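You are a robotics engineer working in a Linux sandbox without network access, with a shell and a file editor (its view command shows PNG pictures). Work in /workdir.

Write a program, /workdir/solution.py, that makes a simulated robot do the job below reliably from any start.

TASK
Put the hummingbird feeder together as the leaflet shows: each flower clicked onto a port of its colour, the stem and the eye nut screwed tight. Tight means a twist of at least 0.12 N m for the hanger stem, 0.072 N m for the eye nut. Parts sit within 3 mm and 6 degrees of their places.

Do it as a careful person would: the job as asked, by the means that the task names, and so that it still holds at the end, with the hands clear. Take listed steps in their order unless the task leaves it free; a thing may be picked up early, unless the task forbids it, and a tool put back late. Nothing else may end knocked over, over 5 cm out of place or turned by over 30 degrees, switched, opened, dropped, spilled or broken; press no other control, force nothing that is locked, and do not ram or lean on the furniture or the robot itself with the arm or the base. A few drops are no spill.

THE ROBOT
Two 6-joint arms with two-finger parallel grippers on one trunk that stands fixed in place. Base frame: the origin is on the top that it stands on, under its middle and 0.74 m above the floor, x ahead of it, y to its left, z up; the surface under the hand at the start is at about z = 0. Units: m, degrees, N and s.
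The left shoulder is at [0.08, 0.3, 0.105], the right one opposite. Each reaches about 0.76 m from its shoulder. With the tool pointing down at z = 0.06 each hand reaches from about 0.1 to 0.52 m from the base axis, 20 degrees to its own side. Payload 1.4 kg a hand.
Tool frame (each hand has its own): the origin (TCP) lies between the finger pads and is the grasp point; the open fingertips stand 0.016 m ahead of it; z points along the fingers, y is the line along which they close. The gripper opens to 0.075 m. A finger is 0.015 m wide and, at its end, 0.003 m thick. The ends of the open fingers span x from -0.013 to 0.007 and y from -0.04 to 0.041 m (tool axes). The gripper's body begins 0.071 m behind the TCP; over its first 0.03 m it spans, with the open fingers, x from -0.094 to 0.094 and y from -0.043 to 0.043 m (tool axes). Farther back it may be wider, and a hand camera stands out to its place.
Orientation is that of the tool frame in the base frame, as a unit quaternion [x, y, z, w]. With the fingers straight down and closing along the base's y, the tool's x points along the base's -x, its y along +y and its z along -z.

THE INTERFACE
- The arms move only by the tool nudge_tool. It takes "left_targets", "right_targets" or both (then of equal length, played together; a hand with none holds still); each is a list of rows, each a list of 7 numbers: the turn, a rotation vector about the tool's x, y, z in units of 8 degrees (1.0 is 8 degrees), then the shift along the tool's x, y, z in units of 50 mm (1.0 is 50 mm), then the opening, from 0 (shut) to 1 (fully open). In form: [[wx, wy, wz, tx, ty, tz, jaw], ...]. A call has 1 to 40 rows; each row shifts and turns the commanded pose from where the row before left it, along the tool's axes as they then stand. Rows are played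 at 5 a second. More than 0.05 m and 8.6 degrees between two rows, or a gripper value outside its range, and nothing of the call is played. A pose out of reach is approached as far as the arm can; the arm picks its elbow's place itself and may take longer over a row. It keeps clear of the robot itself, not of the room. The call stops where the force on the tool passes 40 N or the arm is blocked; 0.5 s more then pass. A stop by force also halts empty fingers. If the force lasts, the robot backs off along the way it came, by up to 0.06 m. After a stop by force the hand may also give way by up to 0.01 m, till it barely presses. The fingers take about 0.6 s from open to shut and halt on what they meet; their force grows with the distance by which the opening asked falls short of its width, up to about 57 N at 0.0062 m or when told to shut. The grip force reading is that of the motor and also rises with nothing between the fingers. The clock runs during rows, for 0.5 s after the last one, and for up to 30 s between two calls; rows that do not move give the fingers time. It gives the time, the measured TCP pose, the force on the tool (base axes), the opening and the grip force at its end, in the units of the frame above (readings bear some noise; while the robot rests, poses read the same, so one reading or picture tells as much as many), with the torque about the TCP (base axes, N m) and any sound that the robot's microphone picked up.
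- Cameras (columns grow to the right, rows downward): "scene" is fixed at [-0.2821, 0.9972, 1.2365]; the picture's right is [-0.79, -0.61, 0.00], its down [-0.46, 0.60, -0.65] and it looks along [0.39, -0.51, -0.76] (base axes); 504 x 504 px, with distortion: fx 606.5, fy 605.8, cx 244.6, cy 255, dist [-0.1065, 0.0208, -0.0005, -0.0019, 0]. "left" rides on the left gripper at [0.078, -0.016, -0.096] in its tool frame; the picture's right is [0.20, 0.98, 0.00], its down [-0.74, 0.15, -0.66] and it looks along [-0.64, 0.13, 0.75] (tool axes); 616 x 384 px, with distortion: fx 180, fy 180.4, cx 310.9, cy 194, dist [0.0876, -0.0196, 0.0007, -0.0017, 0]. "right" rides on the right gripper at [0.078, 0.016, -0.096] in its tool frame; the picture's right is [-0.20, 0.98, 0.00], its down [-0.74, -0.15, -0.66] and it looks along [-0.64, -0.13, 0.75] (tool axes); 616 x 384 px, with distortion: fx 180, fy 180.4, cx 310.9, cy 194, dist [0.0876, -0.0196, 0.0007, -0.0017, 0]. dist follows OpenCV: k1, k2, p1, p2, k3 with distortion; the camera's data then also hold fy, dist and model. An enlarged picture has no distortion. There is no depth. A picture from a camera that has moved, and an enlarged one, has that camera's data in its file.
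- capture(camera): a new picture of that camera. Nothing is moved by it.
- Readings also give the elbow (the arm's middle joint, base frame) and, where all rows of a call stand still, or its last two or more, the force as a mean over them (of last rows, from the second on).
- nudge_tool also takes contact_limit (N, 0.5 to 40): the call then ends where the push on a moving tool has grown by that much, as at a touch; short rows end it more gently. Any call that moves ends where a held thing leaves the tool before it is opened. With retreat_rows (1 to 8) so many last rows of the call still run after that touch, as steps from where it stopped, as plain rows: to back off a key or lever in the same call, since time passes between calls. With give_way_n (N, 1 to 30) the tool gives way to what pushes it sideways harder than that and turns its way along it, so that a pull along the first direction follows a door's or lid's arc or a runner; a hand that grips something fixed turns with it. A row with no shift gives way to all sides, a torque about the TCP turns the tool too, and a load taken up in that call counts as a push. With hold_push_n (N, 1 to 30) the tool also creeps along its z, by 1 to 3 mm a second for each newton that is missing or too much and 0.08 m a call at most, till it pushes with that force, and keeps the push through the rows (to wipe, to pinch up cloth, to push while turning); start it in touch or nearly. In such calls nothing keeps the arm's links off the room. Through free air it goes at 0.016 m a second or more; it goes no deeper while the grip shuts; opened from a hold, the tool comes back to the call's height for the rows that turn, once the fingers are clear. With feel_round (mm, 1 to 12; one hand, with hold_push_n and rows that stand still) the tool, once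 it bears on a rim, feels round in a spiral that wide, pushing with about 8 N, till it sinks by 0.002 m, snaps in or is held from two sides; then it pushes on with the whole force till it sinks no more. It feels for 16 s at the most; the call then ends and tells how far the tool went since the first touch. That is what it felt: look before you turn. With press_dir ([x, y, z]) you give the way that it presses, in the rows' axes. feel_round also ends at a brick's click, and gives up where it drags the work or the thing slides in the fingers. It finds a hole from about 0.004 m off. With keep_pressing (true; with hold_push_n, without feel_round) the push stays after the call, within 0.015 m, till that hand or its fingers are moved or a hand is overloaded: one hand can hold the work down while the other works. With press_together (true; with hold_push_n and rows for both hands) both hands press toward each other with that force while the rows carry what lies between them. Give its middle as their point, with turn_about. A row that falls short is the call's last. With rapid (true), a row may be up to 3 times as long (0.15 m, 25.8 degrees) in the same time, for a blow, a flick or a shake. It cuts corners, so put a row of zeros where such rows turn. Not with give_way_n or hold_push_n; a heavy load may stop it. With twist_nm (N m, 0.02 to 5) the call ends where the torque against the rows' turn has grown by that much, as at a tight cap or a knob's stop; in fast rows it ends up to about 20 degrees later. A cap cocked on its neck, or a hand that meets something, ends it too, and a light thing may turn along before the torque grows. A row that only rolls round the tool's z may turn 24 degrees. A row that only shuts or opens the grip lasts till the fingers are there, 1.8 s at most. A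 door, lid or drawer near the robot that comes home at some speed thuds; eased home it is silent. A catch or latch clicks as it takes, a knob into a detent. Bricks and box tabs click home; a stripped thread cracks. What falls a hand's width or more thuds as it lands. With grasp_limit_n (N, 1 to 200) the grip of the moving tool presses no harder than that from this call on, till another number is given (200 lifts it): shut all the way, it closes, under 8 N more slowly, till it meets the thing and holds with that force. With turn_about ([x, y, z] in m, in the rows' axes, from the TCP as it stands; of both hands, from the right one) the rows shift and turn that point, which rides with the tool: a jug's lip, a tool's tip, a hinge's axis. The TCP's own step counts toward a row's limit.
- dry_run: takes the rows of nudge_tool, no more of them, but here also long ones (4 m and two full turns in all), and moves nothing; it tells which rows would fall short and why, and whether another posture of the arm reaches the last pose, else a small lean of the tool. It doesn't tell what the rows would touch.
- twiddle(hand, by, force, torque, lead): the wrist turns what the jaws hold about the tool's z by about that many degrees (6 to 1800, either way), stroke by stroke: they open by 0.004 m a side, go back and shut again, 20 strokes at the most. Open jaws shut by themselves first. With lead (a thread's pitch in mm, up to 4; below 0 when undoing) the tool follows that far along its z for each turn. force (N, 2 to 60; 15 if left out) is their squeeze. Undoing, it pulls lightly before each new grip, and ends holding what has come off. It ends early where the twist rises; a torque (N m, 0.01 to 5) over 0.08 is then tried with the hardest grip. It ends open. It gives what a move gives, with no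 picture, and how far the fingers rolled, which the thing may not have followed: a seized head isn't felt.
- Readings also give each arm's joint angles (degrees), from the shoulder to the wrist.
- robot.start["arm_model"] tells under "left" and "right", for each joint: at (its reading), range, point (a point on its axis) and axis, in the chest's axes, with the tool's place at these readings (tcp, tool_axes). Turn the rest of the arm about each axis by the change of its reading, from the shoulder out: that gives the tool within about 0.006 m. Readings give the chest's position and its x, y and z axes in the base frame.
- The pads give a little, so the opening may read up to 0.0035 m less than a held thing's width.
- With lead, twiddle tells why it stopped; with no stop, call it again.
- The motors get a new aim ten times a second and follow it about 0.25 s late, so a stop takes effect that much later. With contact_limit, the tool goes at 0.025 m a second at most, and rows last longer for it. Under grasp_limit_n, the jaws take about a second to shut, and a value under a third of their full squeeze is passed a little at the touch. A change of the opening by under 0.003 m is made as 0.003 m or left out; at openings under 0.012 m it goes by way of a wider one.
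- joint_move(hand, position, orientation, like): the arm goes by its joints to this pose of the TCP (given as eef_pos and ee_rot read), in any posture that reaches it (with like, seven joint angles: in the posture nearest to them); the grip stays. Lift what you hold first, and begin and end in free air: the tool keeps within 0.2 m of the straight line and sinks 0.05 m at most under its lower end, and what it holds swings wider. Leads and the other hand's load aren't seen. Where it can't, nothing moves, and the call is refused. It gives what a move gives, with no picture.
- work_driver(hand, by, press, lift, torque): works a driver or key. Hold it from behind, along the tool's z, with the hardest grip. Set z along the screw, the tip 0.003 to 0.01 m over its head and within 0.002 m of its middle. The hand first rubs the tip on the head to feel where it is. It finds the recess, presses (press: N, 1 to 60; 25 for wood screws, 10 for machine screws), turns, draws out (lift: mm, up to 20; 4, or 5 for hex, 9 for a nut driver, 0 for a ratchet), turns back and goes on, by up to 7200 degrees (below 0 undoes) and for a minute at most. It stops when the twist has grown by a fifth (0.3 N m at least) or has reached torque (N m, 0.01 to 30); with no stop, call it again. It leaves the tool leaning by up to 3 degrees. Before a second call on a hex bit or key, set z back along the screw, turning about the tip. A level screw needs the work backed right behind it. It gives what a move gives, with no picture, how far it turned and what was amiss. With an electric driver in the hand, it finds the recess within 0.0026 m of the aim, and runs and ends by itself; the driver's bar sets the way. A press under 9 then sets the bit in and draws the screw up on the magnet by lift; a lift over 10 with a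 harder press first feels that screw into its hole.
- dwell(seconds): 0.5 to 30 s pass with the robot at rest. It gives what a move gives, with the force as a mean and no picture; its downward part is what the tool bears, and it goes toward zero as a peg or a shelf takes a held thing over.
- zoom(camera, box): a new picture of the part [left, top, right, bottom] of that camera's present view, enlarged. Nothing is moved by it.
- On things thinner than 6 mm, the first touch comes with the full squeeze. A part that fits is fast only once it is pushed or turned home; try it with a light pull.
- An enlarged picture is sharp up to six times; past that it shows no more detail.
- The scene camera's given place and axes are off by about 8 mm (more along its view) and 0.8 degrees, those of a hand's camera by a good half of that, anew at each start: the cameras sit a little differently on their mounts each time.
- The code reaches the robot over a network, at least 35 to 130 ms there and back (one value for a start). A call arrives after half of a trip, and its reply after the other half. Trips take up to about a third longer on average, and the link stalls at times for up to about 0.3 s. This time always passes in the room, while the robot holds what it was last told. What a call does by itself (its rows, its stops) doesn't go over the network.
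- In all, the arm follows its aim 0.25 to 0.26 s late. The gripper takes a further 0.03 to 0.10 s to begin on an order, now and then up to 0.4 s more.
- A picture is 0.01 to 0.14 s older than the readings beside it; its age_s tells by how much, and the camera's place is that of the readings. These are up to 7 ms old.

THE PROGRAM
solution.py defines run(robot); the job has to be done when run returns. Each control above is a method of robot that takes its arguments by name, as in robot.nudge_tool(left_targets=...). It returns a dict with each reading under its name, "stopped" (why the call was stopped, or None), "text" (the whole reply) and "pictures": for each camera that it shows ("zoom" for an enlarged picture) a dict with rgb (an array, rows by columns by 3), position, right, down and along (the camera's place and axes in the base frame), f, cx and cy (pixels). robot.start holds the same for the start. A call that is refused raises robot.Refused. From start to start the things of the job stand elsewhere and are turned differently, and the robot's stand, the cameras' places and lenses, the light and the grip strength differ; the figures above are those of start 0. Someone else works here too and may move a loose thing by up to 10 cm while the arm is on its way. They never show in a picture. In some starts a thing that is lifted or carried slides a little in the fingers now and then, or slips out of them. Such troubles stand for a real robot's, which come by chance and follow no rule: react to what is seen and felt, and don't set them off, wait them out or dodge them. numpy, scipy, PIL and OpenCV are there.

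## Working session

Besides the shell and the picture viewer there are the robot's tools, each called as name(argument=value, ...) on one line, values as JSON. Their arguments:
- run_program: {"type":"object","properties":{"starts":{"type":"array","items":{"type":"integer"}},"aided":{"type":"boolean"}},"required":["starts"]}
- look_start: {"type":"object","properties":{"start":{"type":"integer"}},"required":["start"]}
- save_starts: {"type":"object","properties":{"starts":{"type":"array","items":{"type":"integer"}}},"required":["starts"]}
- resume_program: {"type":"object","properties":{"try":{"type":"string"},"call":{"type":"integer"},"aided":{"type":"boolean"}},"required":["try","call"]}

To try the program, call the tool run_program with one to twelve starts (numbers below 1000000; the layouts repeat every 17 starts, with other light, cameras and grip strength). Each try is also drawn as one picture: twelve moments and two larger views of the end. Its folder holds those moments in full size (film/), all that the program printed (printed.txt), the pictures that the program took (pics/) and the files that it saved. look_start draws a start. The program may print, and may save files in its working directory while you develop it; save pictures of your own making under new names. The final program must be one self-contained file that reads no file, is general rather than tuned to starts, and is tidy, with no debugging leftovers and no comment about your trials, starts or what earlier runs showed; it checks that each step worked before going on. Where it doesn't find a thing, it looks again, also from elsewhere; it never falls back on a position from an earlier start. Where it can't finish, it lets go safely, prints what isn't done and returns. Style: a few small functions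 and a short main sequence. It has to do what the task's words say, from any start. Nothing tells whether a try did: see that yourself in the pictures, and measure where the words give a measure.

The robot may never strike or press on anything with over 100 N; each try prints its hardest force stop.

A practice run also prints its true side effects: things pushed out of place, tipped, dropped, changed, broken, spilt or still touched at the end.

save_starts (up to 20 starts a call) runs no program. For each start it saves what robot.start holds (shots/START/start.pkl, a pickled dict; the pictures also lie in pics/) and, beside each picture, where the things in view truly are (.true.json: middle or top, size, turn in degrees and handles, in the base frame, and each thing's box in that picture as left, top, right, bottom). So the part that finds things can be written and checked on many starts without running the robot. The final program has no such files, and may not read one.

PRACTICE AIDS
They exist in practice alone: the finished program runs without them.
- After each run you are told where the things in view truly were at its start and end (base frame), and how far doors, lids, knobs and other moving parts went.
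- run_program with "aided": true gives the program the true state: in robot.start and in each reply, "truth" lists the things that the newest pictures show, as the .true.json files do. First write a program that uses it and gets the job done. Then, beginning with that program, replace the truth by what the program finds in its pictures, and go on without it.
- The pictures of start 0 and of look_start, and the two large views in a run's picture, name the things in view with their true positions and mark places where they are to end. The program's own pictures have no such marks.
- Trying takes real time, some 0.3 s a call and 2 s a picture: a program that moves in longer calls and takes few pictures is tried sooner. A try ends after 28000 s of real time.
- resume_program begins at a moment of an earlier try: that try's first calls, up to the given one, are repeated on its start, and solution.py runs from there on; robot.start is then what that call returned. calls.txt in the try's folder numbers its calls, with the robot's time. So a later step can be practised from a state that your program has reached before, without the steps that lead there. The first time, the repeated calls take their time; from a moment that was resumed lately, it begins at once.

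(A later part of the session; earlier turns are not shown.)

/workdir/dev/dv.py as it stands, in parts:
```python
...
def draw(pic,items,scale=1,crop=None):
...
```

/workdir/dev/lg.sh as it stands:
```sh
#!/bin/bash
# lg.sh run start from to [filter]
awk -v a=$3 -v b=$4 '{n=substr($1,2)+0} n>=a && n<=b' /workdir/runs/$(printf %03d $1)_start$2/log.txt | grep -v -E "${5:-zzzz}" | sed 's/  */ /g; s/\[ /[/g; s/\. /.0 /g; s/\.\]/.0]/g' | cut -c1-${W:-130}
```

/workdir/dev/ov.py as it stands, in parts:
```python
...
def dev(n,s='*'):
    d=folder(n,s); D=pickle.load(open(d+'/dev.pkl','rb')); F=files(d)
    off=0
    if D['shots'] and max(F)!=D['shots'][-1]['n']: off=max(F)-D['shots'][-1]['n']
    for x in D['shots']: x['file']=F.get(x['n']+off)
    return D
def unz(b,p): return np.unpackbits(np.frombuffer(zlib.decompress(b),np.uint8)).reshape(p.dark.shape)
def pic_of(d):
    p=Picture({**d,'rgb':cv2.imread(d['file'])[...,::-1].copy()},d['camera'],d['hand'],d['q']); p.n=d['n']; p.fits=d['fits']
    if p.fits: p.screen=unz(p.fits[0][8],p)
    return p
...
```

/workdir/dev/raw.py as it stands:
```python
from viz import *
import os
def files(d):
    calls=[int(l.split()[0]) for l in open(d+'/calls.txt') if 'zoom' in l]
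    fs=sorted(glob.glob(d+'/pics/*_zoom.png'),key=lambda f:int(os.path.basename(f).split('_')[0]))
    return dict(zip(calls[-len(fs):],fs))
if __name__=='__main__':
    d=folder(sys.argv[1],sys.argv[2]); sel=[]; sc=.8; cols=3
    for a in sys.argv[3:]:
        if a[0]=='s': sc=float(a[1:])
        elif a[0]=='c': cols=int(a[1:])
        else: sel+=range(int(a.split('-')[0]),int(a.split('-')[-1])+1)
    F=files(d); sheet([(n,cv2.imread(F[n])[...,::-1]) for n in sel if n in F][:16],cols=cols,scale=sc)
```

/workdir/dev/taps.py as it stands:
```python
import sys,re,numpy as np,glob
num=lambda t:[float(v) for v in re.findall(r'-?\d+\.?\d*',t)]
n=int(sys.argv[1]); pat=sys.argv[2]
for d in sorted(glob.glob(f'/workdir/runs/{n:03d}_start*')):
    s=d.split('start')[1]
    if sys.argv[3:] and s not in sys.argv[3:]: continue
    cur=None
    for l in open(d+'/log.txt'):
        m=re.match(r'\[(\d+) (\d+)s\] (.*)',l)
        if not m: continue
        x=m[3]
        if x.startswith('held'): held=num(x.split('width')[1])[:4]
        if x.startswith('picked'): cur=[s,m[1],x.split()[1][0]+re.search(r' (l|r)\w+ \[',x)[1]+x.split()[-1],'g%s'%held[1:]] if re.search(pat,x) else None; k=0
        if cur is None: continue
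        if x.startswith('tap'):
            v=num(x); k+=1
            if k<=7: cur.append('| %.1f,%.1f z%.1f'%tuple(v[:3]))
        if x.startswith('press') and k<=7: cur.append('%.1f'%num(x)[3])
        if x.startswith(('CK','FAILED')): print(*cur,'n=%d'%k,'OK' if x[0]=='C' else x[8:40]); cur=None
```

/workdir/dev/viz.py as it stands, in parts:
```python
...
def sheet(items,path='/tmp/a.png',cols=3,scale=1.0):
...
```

```bash
cd /workdir/dev; cat > mo.py <<'E'
from ov import *
# mo.py run:start:calls,... overlays from several starts
out=[]; sc=.8; cols=3; raw=False
for a in sys.argv[1:]:
    if a=='raw': raw=True
    elif a[0]=='s': sc=float(a[1:])
    elif a[0]=='c': cols=int(a[1:])
    else:
        r,s,ns=a.split(':'); D=dev(r,s); ns=list(map(int,ns.split(',')))
        for d in D['shots']:
            if d['n'] in ns:
                p=pic_of(d); out.append(('%s:%d %s '%(s,d['n'],d['hand'][0])+' '.join('%s %.2f'%(f[0][:6],f[3]) for f in d['fits']),draw(p,[] if raw else [(f[1],f[2],np.packbits(unz(f[8],p))) for f in d['fits']],sc)))
sheet(out,cols=cols)
E
python3 mo.py 23:19:624,626,634,636 23:28:1019,1021 23:30:529,599,601,627,629,670 23:21:686,693,696
```

```text
(no output)
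```

View /tmp/a.png

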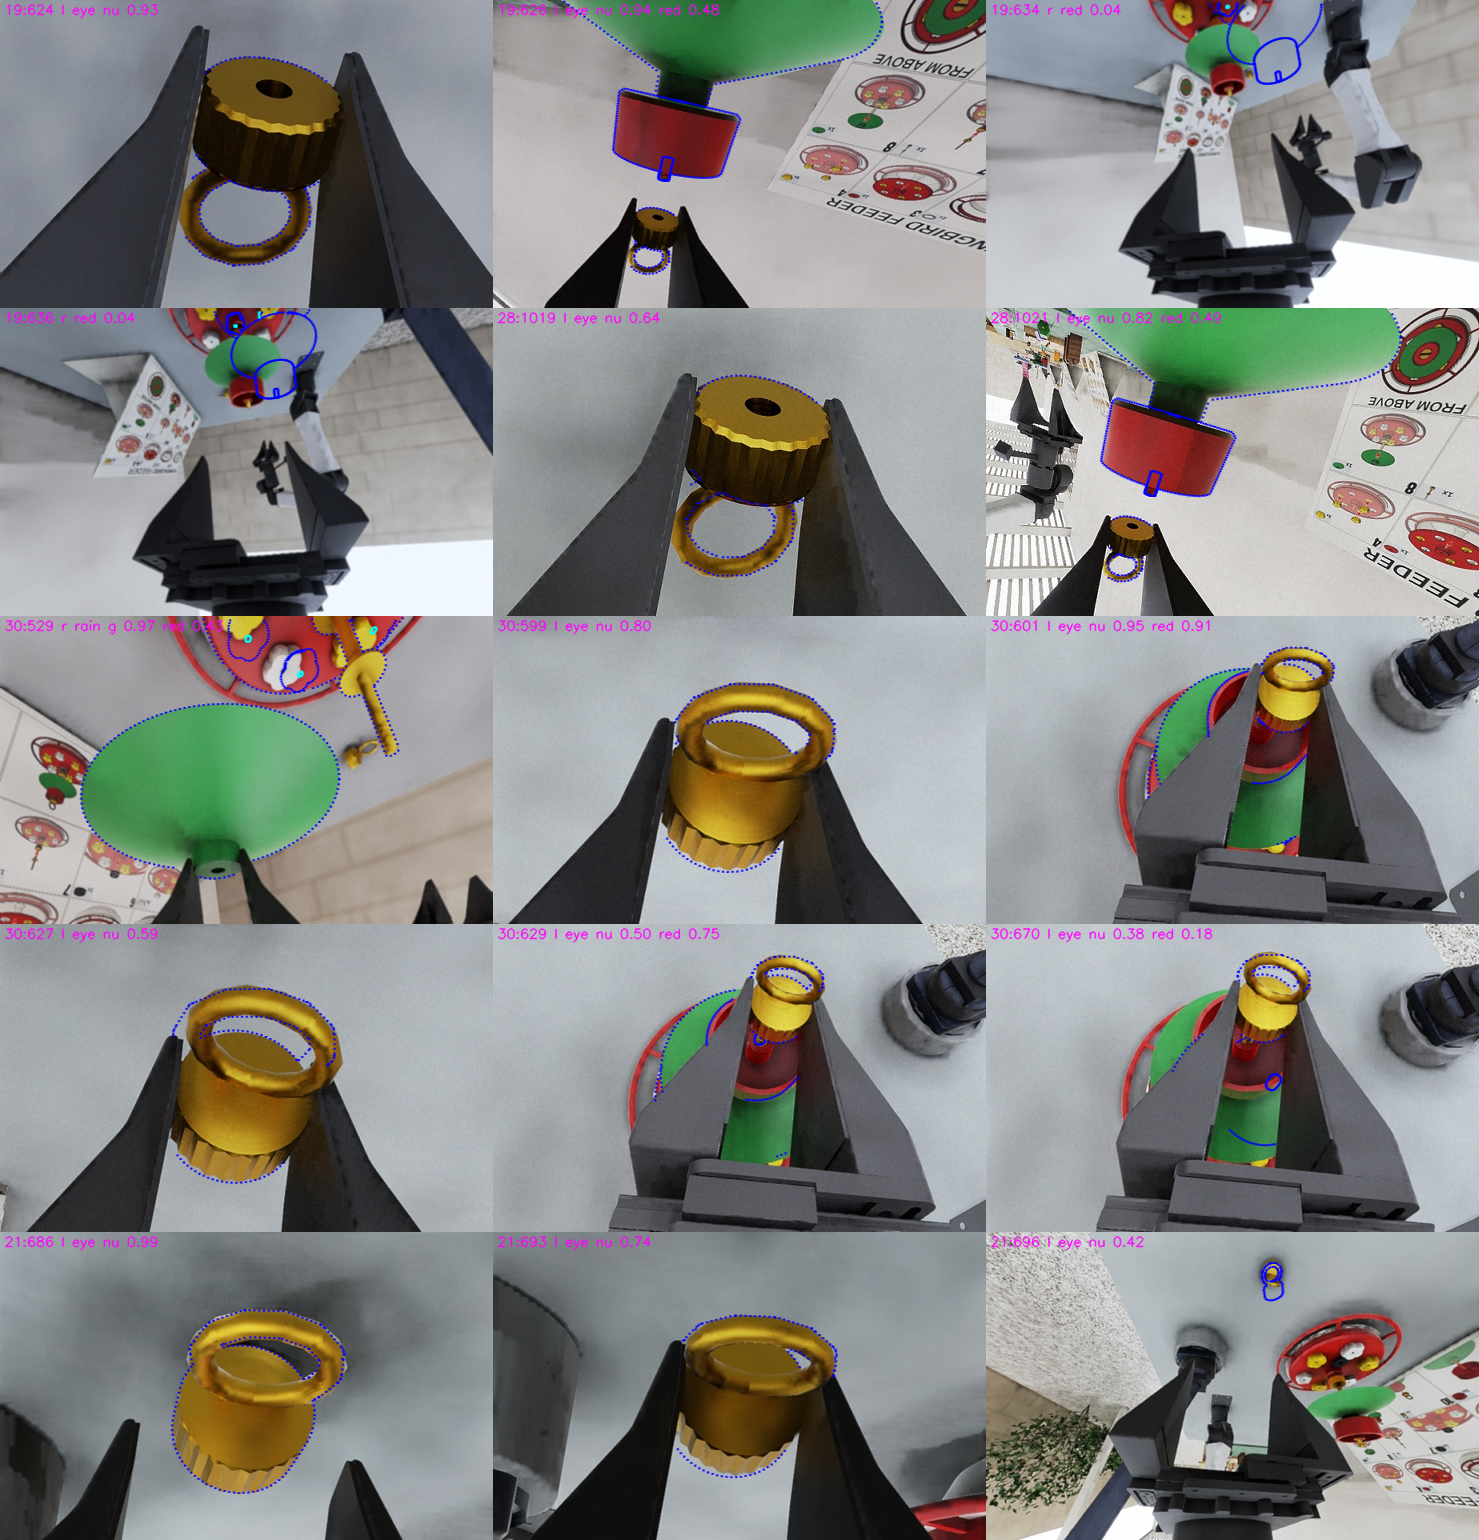

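```bash
cd /workdir/dev; python3 taps.py 23 seal; python3 taps.py 23 'stem|cover|ring'; W=140 ./lg.sh 23 21 494 522 'creep|~~';  echo; W=140 ./lg.sh 23 30 324 372 'creep|~~|basin'; echo; W=140 ./lg.sh 23 17 66 82 'creep|~~|basin'
```

```text
19 421 sl1 g[0.9, 0.7, 16.5] | -0.6,-0.2 z12.6 n=1 OK
21 515 sl1 g[0.8, 1.8, 16.9] | -0.0,0.3 z15.2 n=1 OK
28 808 sl1 g[5.0, 0.6, 16.9] | 1.0,-1.6 z21.9 | -1.1,1.4 z15.3 n=2 OK
30 344 sr0 g[-2.5, 0.9, 17.1] | -0.0,1.4 z16.2 | -0.4,0.5 z15.4 n=2 OK
17 78 pl1 g[9.1, -100.0, 22.4] n=0 the perch ring slipped out of th
17 91 pl1 g[3.6, 101.0, 17.6] | 0.8,-0.7 z7.2 n=1 OK
17 115 cl1 g[0.6, 0.3, 25.1] | 0.4,-0.6 z35.3 n=1 OK
18 80 pr1 g[3.7, 101.4, 16.3] | 1.1,0.5 z5.8 n=1 OK
18 109 cr0 g[1.2, 0.7, 23.7] | -0.3,-0.3 z36.2 n=1 OK
19 45 pl0 g[-5.1, 100.6, 16.8] | -0.9,0.2 z3.8 n=1 OK
19 70 cr7 g[5.3, 0.7, 22.6] | 1.0,0.2 z35.3 n=1 OK
19 421 sl1 g[0.9, 0.7, 16.5] | -0.6,-0.2 z12.6 n=1 OK
19 443 hl15 g[20.2, -0.4, 74.9] | 0.2,-0.8 z7.1 n=1 OK
20 78 pr1 g[1.0, -101.9, 19.9] | 0.9,0.1 z7.7 n=1 OK
20 102 cr0 g[0.9, -1.5, 25.8] | -0.2,0.3 z36.3 n=1 OK
21 45 pr1 g[3.2, -99.9, 15.7] | -1.1,-1.1 z4.7 n=1 OK
21 67 cr0 g[1.9, 0.5, 23.4] | -1.3,-0.4 z33.7 n=1 OK
21 515 sl1 g[0.8, 1.8, 16.9] | -0.0,0.3 z15.2 n=1 OK
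21 538 hl8 g[11.9, 1.3, 76.0] | -0.8,-0.1 z5.5 n=1 OK
22 45 pl1 g[6.9, -100.3, 15.0] | -0.1,0.4 z6.7 n=1 OK
22 74 cl0 g[0.5, 0.2, 24.4] | -0.4,-0.2 z35.0 n=1 OK
23 47 pl1 g[4.0, -100.5, 16.1] | 0.5,-0.3 z4.7 n=1 OK
23 70 cr0 g[1.6, 0.9, 24.4] | -0.2,0.5 z35.3 n=1 OK
24 78 pl1 g[-2.8, -100.9, 14.6] | 0.5,0.0 z9.0 | -0.8,1.4 z4.3 n=2 OK
24 119 cr0 g[-0.4, 1.4, 26.1] | -1.0,-0.3 z48.3 | -2.6,0.5 z47.7 | 1.9,1.2 z50.4 | -0.3,0.8 z48.7 | -1.2,0.3 z35.9 | 1.5,0.0 z45.6 | -1.4,2.1 z45.8 n=12 OK
25 80 pl0 g[-1.1, -100.2, 17.1] | 0.6,-0.4 z6.0 n=1 OK
25 102 cl0 g[1.2, 0.4, 23.2] | 1.4,-0.2 z35.3 n=1 OK
28 45 pl2 g[-2.9, -100.4, 17.7] | 0.3,-1.3 z3.5 n=1 OK
28 84 cr0 g[3.2, 0.6, 23.7] | 0.2,0.6 z35.9 n=1 OK
28 808 sl1 g[5.0, 0.6, 16.9] | 1.0,-1.6 z21.9 | -1.1,1.4 z15.3 n=2 OK
28 846 hl15 g[21.0, -1.8, 73.8] | -0.6,1.0 z6.0 n=1 OK
30 45 pr1 g[-1.8, 101.5, 16.3] | 1.2,0.0 z5.1 n=1 OK
30 67 cr1 g[0.2, 1.0, 23.8] | -0.1,-0.6 z34.9 n=1 OK
30 344 sr0 g[-2.5, 0.9, 17.1] | -0.0,1.4 z16.2 | -0.4,0.5 z15.4 n=2 OK
30 391 hl7 g[11.5, -0.4, 77.0] | 1.1,-0.1 z11.0 | 0.0,0.6 z11.4 | -0.9,-1.2 z7.3 n=3 OK
31 47 pl0 g[5.3, 100.2, 15.5] | -1.2,0.0 z5.8 n=1 OK
31 69 cl0 g[1.5, -0.0, 23.0] | 0.3,0.7 z35.7 n=1 OK
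[495 610s] held 1.00 width 26.3 [-1.7 0.6 16.6] tilt [0.1 -0.2]
[495 610s] look basin True [254.2 32.7 0.1] tilt [-0.1 0.4]
[497 613s] aligned [0.0 0.0] [-1.0 0.1 7.4] tilt [0.2 -0.0 ] F [0.2, -0.3, 0.1]
[498 614s] tap [-0.5 0.3 5.8] tilt [0.2 -0.0 ] F [1.9, 0.4, 4.4]
[499 616s] press 9 [-1.2 -0.1 2.0 ] tilt [0.4 0.2] F [-0.1, -0.7, 11.6]
[500 617s] ~ nudge_tool None heard: snap
[500 617s] press 16 [-1.5 -0.4 -2.7] tilt [0.7 0.4] F [0.9, -0.5, 17.1]
[501 619s] click True [-0.7 0.2 -0.8] tilt [0.3 -0.0 ] F [0.8, -0.7, 2.8]
[504 622s] look basin True [254.3 32.0 0.7] tilt [0.0 0.4]
[504 622s] CK 9 mount white flower real 1635 cpu 36
[505 626s] travel right [-45.0 -10.0 8.0 -10.0 0.0 0.0] lean 13
[506 630s] travel left [-82.0 29.0 -10.0 -24.0 -1.0 -3.0] lean 1
[507 630s] look sealing ring True [115.6 -50.3 -0.1] tilt [0.3 0.1]
[509 632s] look sealing ring True [114.6 -50.3 0.8] tilt [-0.1 0.2]
[515 640s] held 0.97 width 22.0 [0.8 1.8 16.9] tilt [0.2 0.2]
[515 640s] picked sealing ring left [115.4 -52.6] lean 1
[516 642s] travel left [-55.0 21.0 -10.0 -16.0 -1.0 -3.0] lean 1
[517 642s] held 0.95 width 22.0 [0.9 1.6 16.9] tilt [-0.0 0.8]
[517 642s] look basin True [255.4 35.6 -1.2] tilt [-0.6 0.2]
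[517 642s] bring left [-55.0 20.0 -9.0 -16.0 -1.0 -3.0] lean 1 w 22.0
[519 644s] held 1.00 width 22.0 [0.9 1.7 16.9] tilt [-1.7 -0.5]
[519 644s] look basin True [253.3 34.9 0.3] tilt [-0.4 0.3]
[522 646s] held 1.00 width 22.0 [0.9 1.6 16.9] tilt [-1.2 0.8]
[522 646s] look basin True [254.3 35.5 -0.7] tilt [-0.3 0.4]

[324 449s] held 0.80 width 26.0 [4.2 0.9 20.3] tilt [1.3 -1.0 ]
[326 453s] aligned [0.0 0.0] [0.1 -0.7 7.7] tilt [-1.9 -1.1] F [-1.6, -1.6, 0.8]
[327 454s] tap [0.3 -0.4 5.2] tilt [-2.0 -1.1] F [0.9, 0.7, 5.3]
[328 456s] press 9 [0.2 0.5 2.2] tilt [-1.9 -1.3] F [-0.1, 0.4, 10.4]
[329 457s] ~ nudge_tool None heard: snap
[329 457s] press 16 [0.1 1.2 -3.3] tilt [-1.8 -1.7] F [-0.1, 2.1, 17.1]
[330 459s] click True [0.5 -0.2 -0.8] tilt [-2.0 -1.2] F [1.1, 2.2, 4.4]
[333 462s] CK 9 mount white flower real 1070 cpu 30
[334 466s] travel right [81.0 19.0 7.0 -28.0 1.0 -85.0] lean 0
[335 466s] look sealing ring True [64.8 54.4 1.1] tilt [0.1 0.1]
[337 468s] look sealing ring True [64.6 54.2 0.8] tilt [0.5 -0.1]
[344 477s] held 1.00 width 21.7 [-2.5 0.9 17.1] tilt [-0.1 0.2]
[344 477s] picked sealing ring right [65.2 54.0 ] lean 0
[345 480s] travel right [57.0 28.0 -19.0 -11.0 1.0 -36.0] lean 0
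[346 480s] held 1.00 width 21.7 [-2.3 0.9 17.1] tilt [0.4 -0.3]
[346 480s] bring right [57.0 28.0 -18.0 -11.0 2.0 -36.0] lean 0 w 21.7
[348 482s] held 1.00 width 21.7 [-2.3 0.9 17.1] tilt [0.8 -1.7]
[351 484s] held 1.00 width 21.7 [-2.3 0.8 17.1] tilt [1.0 0.3]
[355 489s] held 1.00 width 21.7 [-2.3 1.0 17.1] tilt [0.6 -2.0 ]
[358 492s] held 1.00 width 21.7 [-2.3 0.8 17.2] tilt [0.4 -0.1]
[362 497s] held 0.99 width 21.7 [-2.3 1.0 17.2] tilt [0.1 -1.4]
[365 500s] held 1.00 width 21.7 [-2.3 0.9 17.2] tilt [1.1 -0.5]
[367 503s] aligned [0.0 0.0] [0.1 -1.3 24.2] tilt [-1.1 -0.7] F [-1.6, 0.5, 0.5]
[368 505s] tap [-0.0 1.4 16.2] tilt [-1.2 -1.5] F [3.2, 3.0, 7.5]
[369 507s] slid [1.3 2.1 15.3] tilt [-2.0 1.6] F [3.8, 1.8, 7.6]
[372 510s] held 1.00 width 21.7 [-4.0 0.7 17.2] tilt [0.5 -1.3]

[67 74s] CK 0 real 263 cpu 54
[68 107s] travel right [-45.0 -10.0 8.0 -10.0 0.0 0.0] lean 12
[69 110s] travel left [57.0 16.0 13.0 -28.0 1.0 -3.0] lean 0
[70 110s] look perch ring True [297.7 489.7 0.3] tilt [-0.2 -0.3]
[72 113s] look perch ring True [298.3 488.9 0.6] tilt [-0.2 -0.3]
[78 119s] held 0.47 width 3.7 [9.1 -100.0 22.4] tilt [-1.0 0.2]
[78 119s] picked perch ring left [298.3 488.9] lean 1
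[79 121s] ~ nudge_tool stopped in row 3 (left hand): the held thing left the tool; the commanded pose is now the measured one stopped in row
[79 121s] FAILED: the perch ring slipped out of the fingers
[80 123s] travel left [43.0 -3.0 10.0 -22.0 1.0 -2.0] lean 17
[81 123s] FOUND perch ring [303.3 480.1 0.8]
[82 125s] travel left [18.0 18.0 10.0 -27.0 1.0 5.0] lean 0
```

```bash
cd /workdir/dev; wc -l p*.py; cat p1_kin.py p2_shapes.py
```

```text
  151 p1_kin.py
   82 p2_shapes.py
  222 p3_vision.py
   76 p3b_cal.py
  246 p4_motion.py
  142 p5_scene.py
  197 p6_pick.py
  211 p7_mount.py
   50 p8_main.py
 1377 total
import contextlib
import itertools
from typing import NamedTuple

import cv2
import numpy as np
from scipy.linalg import block_diag
from scipy.ndimage import gaussian_filter1d, map_coordinates
from scipy.optimize import least_squares, nnls
from scipy.spatial.transform import Rotation

# ------------------------------------------------------------------ geometry

MM = 1e-3
DEG = np.pi / 180
UP = np.array([0.0, 0.0, 1.0])


def rot(axis, angle):
    """Rotation about axis 0, 1 or 2 (x, y, z); a stack of them for an array of angles."""
    c, s = np.cos(angle), np.sin(angle)
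    i, j = (axis + 1) % 3, (axis + 2) % 3
    R = np.zeros(np.shape(angle) + (3, 3))
    R[..., axis, axis] = 1
    R[..., i, i], R[..., i, j], R[..., j, i], R[..., j, j] = c, -s, s, c
    return R


def turn(vector):
    return Rotation.from_rotvec(vector).as_matrix()


def turn_vector(R):
    return Rotation.from_matrix(R).as_rotvec()


def unit(v):
    return np.asarray(v, float) / np.linalg.norm(v, axis=-1, keepdims=True)


def pose(p=(0, 0, 0), R=np.eye(3)):
    T = np.zeros(np.shape(R)[:-2] + (4, 4))
    T[..., :3, :3], T[..., :3, 3], T[..., 3, 3] = R, p, 1
    return T


inv = np.linalg.inv


def apply(T, points):
    return np.asarray(points) @ np.swapaxes(T[..., :3, :3], -1, -2) + (T[:3, 3] if T.ndim == 2 else T[:, None, :3, 3])


def nudged(T, x):
    """T shifted by x[:3] and turned about its own origin by x[3:], both in the outer frame."""
    return pose(T[:3, 3] + x[:3], turn(x[3:]) @ T[:3, :3])


def pose_error(T, reference):
    """The shift and turn that nudge the reference to T."""
    return np.concatenate([T[..., :3, 3] - reference[..., :3, 3],
                           turn_vector(T[..., :3, :3] @ np.swapaxes(reference[..., :3, :3], -1, -2))], -1)


def lifted(T, height):
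    return pose(UP * height) @ T


def swung(T, centre, angle, axis=UP):
    """T turned about the line through centre."""
    return pose(centre, turn(axis * angle)) @ pose(-np.asarray(centre)) @ T


def heading(v):
    return np.arctan2(v[1], v[0])


def wrapped(angle, period=2 * np.pi):
    return (angle + period / 2) % period - period / 2


def first(entry):
    return entry[0]


def slant(a, b=UP):
    return np.arccos(np.clip(np.dot(a, b), -1, 1))


# ---------------------------------------------------------------- kinematics
# Joints are in radians from the posture with the upper arm upright and the tool pointing down.

SIDE = {"left": 1.0, "right": -1.0}
TOOL_DOWN = np.diag([-1.0, 1.0, -1.0])
WRIST_TO_TCP = np.array([0.044, 0.0, 0.1663])
JOINT_LOW = np.array([-140, -84, -85, -175, -84, -114]) * DEG
JOINT_HIGH = np.array([140, 114, 82, -3.5, 84, 114]) * DEG


def arm_base(hand):
    return np.array([0.06, 0.3 * SIDE[hand], 0.0])


def skeleton(hand, q):
    """Shoulder, elbow, forearm end and wrist centre, and the tool pose, for one posture or a stack."""
    q = np.asarray(q).T
    swing = rot(2, q[0])
    hand_axes = swing @ rot(1, q[1] + q[2] + q[3])
    shoulder = arm_base(hand) + swing @ [0.02, 0, 0.105]
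    elbow = shoulder + swing @ rot(1, q[1]) @ [0, 0, 0.264]
    knuckle = elbow + swing @ rot(1, q[1] + q[2]) @ [0.245, 0, 0.06]
    wrist = knuckle + hand_axes @ [0, 0, -0.074]
    R = hand_axes @ rot(0, q[4]) @ rot(2, q[5]) @ TOOL_DOWN
    return shoulder, elbow, knuckle, wrist, pose(wrist + R @ WRIST_TO_TCP, R)


def forward(hand, q):
    return skeleton(hand, q)[-1]


def inverse(hand, T, stretch=0.97):
    """Joints for a tool pose; NaN where it lies beyond the arm's length."""
    wrist = T[:3, 3] - T[:3, :3] @ WRIST_TO_TCP - arm_base(hand)
    swing = heading(wrist)
    M = rot(2, -swing) @ T[:3, :3] @ TOOL_DOWN
    pitch, side, roll = np.arctan2(M[0, 2], M[2, 2]), -np.arcsin(np.clip(M[1, 2], -1, 1)), np.arctan2(M[1, 0], M[1, 1])
    x = np.hypot(wrist[0], wrist[1]) - 0.02 + 0.074 * np.sin(pitch)
    z = wrist[2] - 0.105 + 0.074 * np.cos(pitch)
    upper, fore = 0.264, np.hypot(0.245, 0.06)
    c = (x * x + z * z - upper ** 2 - fore ** 2) / (2 * upper * fore)
    if abs(c) > stretch:
        return np.full(6, np.nan)
    bend = np.arccos(c)
    shoulder = np.arctan2(x, z) - np.arctan2(fore * np.sin(bend), upper + fore * c)
    elbow = bend - np.arctan2(0.245, 0.06)
    return np.array([swing, shoulder, elbow, pitch - shoulder - elbow, side, roll])


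def joint_margin(q):
    """Degrees left to the nearest joint limit over all postures q; negative when out of reach."""
    q = np.asarray(q)
    return -90.0 if np.isnan(q).any() else min((q - JOINT_LOW).min(), (JOINT_HIGH - q).min()) / DEG


def tool_axes(yaw, lean):
    """Tool that points down and, by lean, toward the heading yaw; the camera is then behind and below."""
    return rot(2, yaw) @ rot(1, -lean) @ TOOL_DOWN


def bearing(hand, point):
    return heading(np.asarray(point)[:2] - arm_base(hand)[:2])


# --------------------------------------------------------------------- parts
# Sizes are written in mm. A part's frame lies on the table under it, with z up.


def around(radius, n):
    return radius * rot(2, np.arange(n) * 2 * np.pi / n)[:, :2, 0]


def circle(radius, z, at=(0, 0), n=48):
    return np.c_[around(radius, n) + at, np.full(n, z)] * MM


def lathe(*profile, at=(0, 0), n=48):
    """A convex piece, turned from (radius, z) pairs."""
    return np.vstack([circle(radius, z, at, n) for radius, z in profile])


def hoop(section, n):
    """The convex pieces of a ring with the given (radius, z) section."""
    cuts = np.stack([circle(radius, z, n=n) for radius, z in section], 1)
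    return [np.vstack(pair) for pair in zip(cuts, np.roll(cuts, 1, 0))]


def moved(T, pieces):
    return [apply(T, piece) for piece in pieces]


def pieces_of(shape):
    return [piece for _, pieces in shape for piece in pieces]


class Kind(NamedTuple):
    name: str
    shape: list  # (colour, convex pieces), the lowest first, whose outline shows against what lies behind
    body: list  # (radius, bottom, top) of the cylinders that enclose it
    patch: tuple  # colour, height, inner and outer radius of its patch from above, and its least contrast
    period: float = 0  # degrees after which it looks the same again; 0 for a round thing


def flower_shape(colour, profile):
    return [(colour, [lathe(*profile, at=at, n=24) for at in around(7.3, 5)]), ("black", [circle(1.85, 11)])]


def hand_shape(width):
    """The fingers and their carriage in the tool's frame."""
    cuts = [[(x, y, z) for x in xs for y in (-0.5, thick)] for z, xs, thick in ((16.5, (-5, 7.5), 3.5), (-24, (-18, 8), 12), (-62, (-85, 9), 28))]
    cuts = np.array(cuts) * MM + (0, width / 2, 0)
    carriage = np.array(list(itertools.product((-95, 10), (-45, 45), (-62, -90)))) * MM
    return [np.vstack(cuts[k:k + 2]) * (1, side, 1) for k in (0, 1) for side in (1, -1)] + [carriage]


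PETAL = [(4, 0), (6.7, 2.5), (7.6, 5.5), (7.6, 8.5), (7.3, 11)]
PORTS = [(colour, at) for colour, at in zip(["yellow", "white"] * 3, around(53, 6))]
SPOKE = np.vstack([circle(2, r, at=(0, 4), n=8)[:, [2, 0, 1]] for r in (79, 101)])
EYE = moved(pose(UP * 28 * MM, rot(0, 90 * DEG)), hoop(around(2, 12) + (11, 0), 12))
NUT_PIECES = [lathe((11.9, 0), (13, 1.1), (13, 12.2), (4, 18.3))] + EYE
NUT_LYING = pose([-14 * MM, 0, 13 * MM], rot(1, 90 * DEG) @ rot(2, 90 * DEG))

BASIN = Kind("basin", [("white", [lathe((83, 27), (83, 30.3), n=96), lathe((74.4, 30), (74.4, 42.5), n=96)]),
                       ("yellow", [lathe((2.8, 43), (2.8, 84))])],
             [(83, 0, 43), (3, 0, 84)], ("white", 35, 0, 78, 4))
RING = Kind("perch ring", [("red", hoop(around(2.9, 12) + (101, 3), 36) + hoop([(76, 0), (76, 10.8), (79.5, 0), (79.5, 10.8)], 36)
                            + [SPOKE @ rot(2, k * 60 * DEG) for k in range(6)])],
            [(104, 0, 11)], ("red", 5, 72, 106, 20), 60)
COVER = Kind("cover", [("red", [lathe((77, 0), (79, 2.5), (76, 6), n=96), lathe((13, 6), (13, 22))])]
             + [(colour, [circle(10.2, 6, at), lathe((3.5, 6), (3.5, 14), at=at)]) for colour, at in PORTS],
             [(79, 0, 14), (13, 0, 22)], ("red", 5, 0, 77, 50), 120)
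YELLOW = Kind("yellow flower", flower_shape("yellow", PETAL), [(14, 0, 11)], ("yellow", 7, 0, 12, 50), 72)
WHITE = Kind("white flower", flower_shape("white", PETAL[2:]), [(14, 0, 11)], ("white", 9, 0, 11, 8), 72)  # its foot lies in shade
SEAL = Kind("sealing ring", [("black", [lathe((11.55, 0), (12, 0.45), (12, 7.55), (11.55, 8))])], [(12, 0, 8)], ("black", 4, 0, 10, 50))
STEM = Kind("hanger stem", [("yellow", [lathe((11.9, 0), (13, 1.1), (13, 12.5), (4, 18.3)), lathe((3.9, 18), (3.9, 66)),
                                        lathe((4, 64), (11, 67.6), (11, 70)), lathe((2.8, 70), (2.8, 121))])],
            [(13, 0, 18), (4, 0, 121), (11, 64, 70)], ("yellow", 7, 0, 11, 35))
GUARD = Kind("rain guard", [("green", [lathe((60, 0), (60, 1), (12, 19), n=96), lathe((12, 19), (12, 28))])],
             [(60, 0, 8), (40, 0, 16), (12, 0, 28)], ("green", 3, 0, 58, 30))
MOAT = Kind("ant moat", [("red", [lathe((26, 0), (28, 1.5), (28, 26))])], [(28, 0, 27)], ("red", 13, 0, 25, 35))
NUT = Kind("eye nut", [("yellow", moved(NUT_LYING, NUT_PIECES))], [(22, 0, 26)], ("yellow", 13, 0, 18, 25), 360)
FLOWERS = [YELLOW, WHITE]
LARGE = [COVER, BASIN, RING, GUARD, MOAT]
KIT = LARGE + [STEM] + [YELLOW] * 3 + [NUT, SEAL] + [WHITE] * 3
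```

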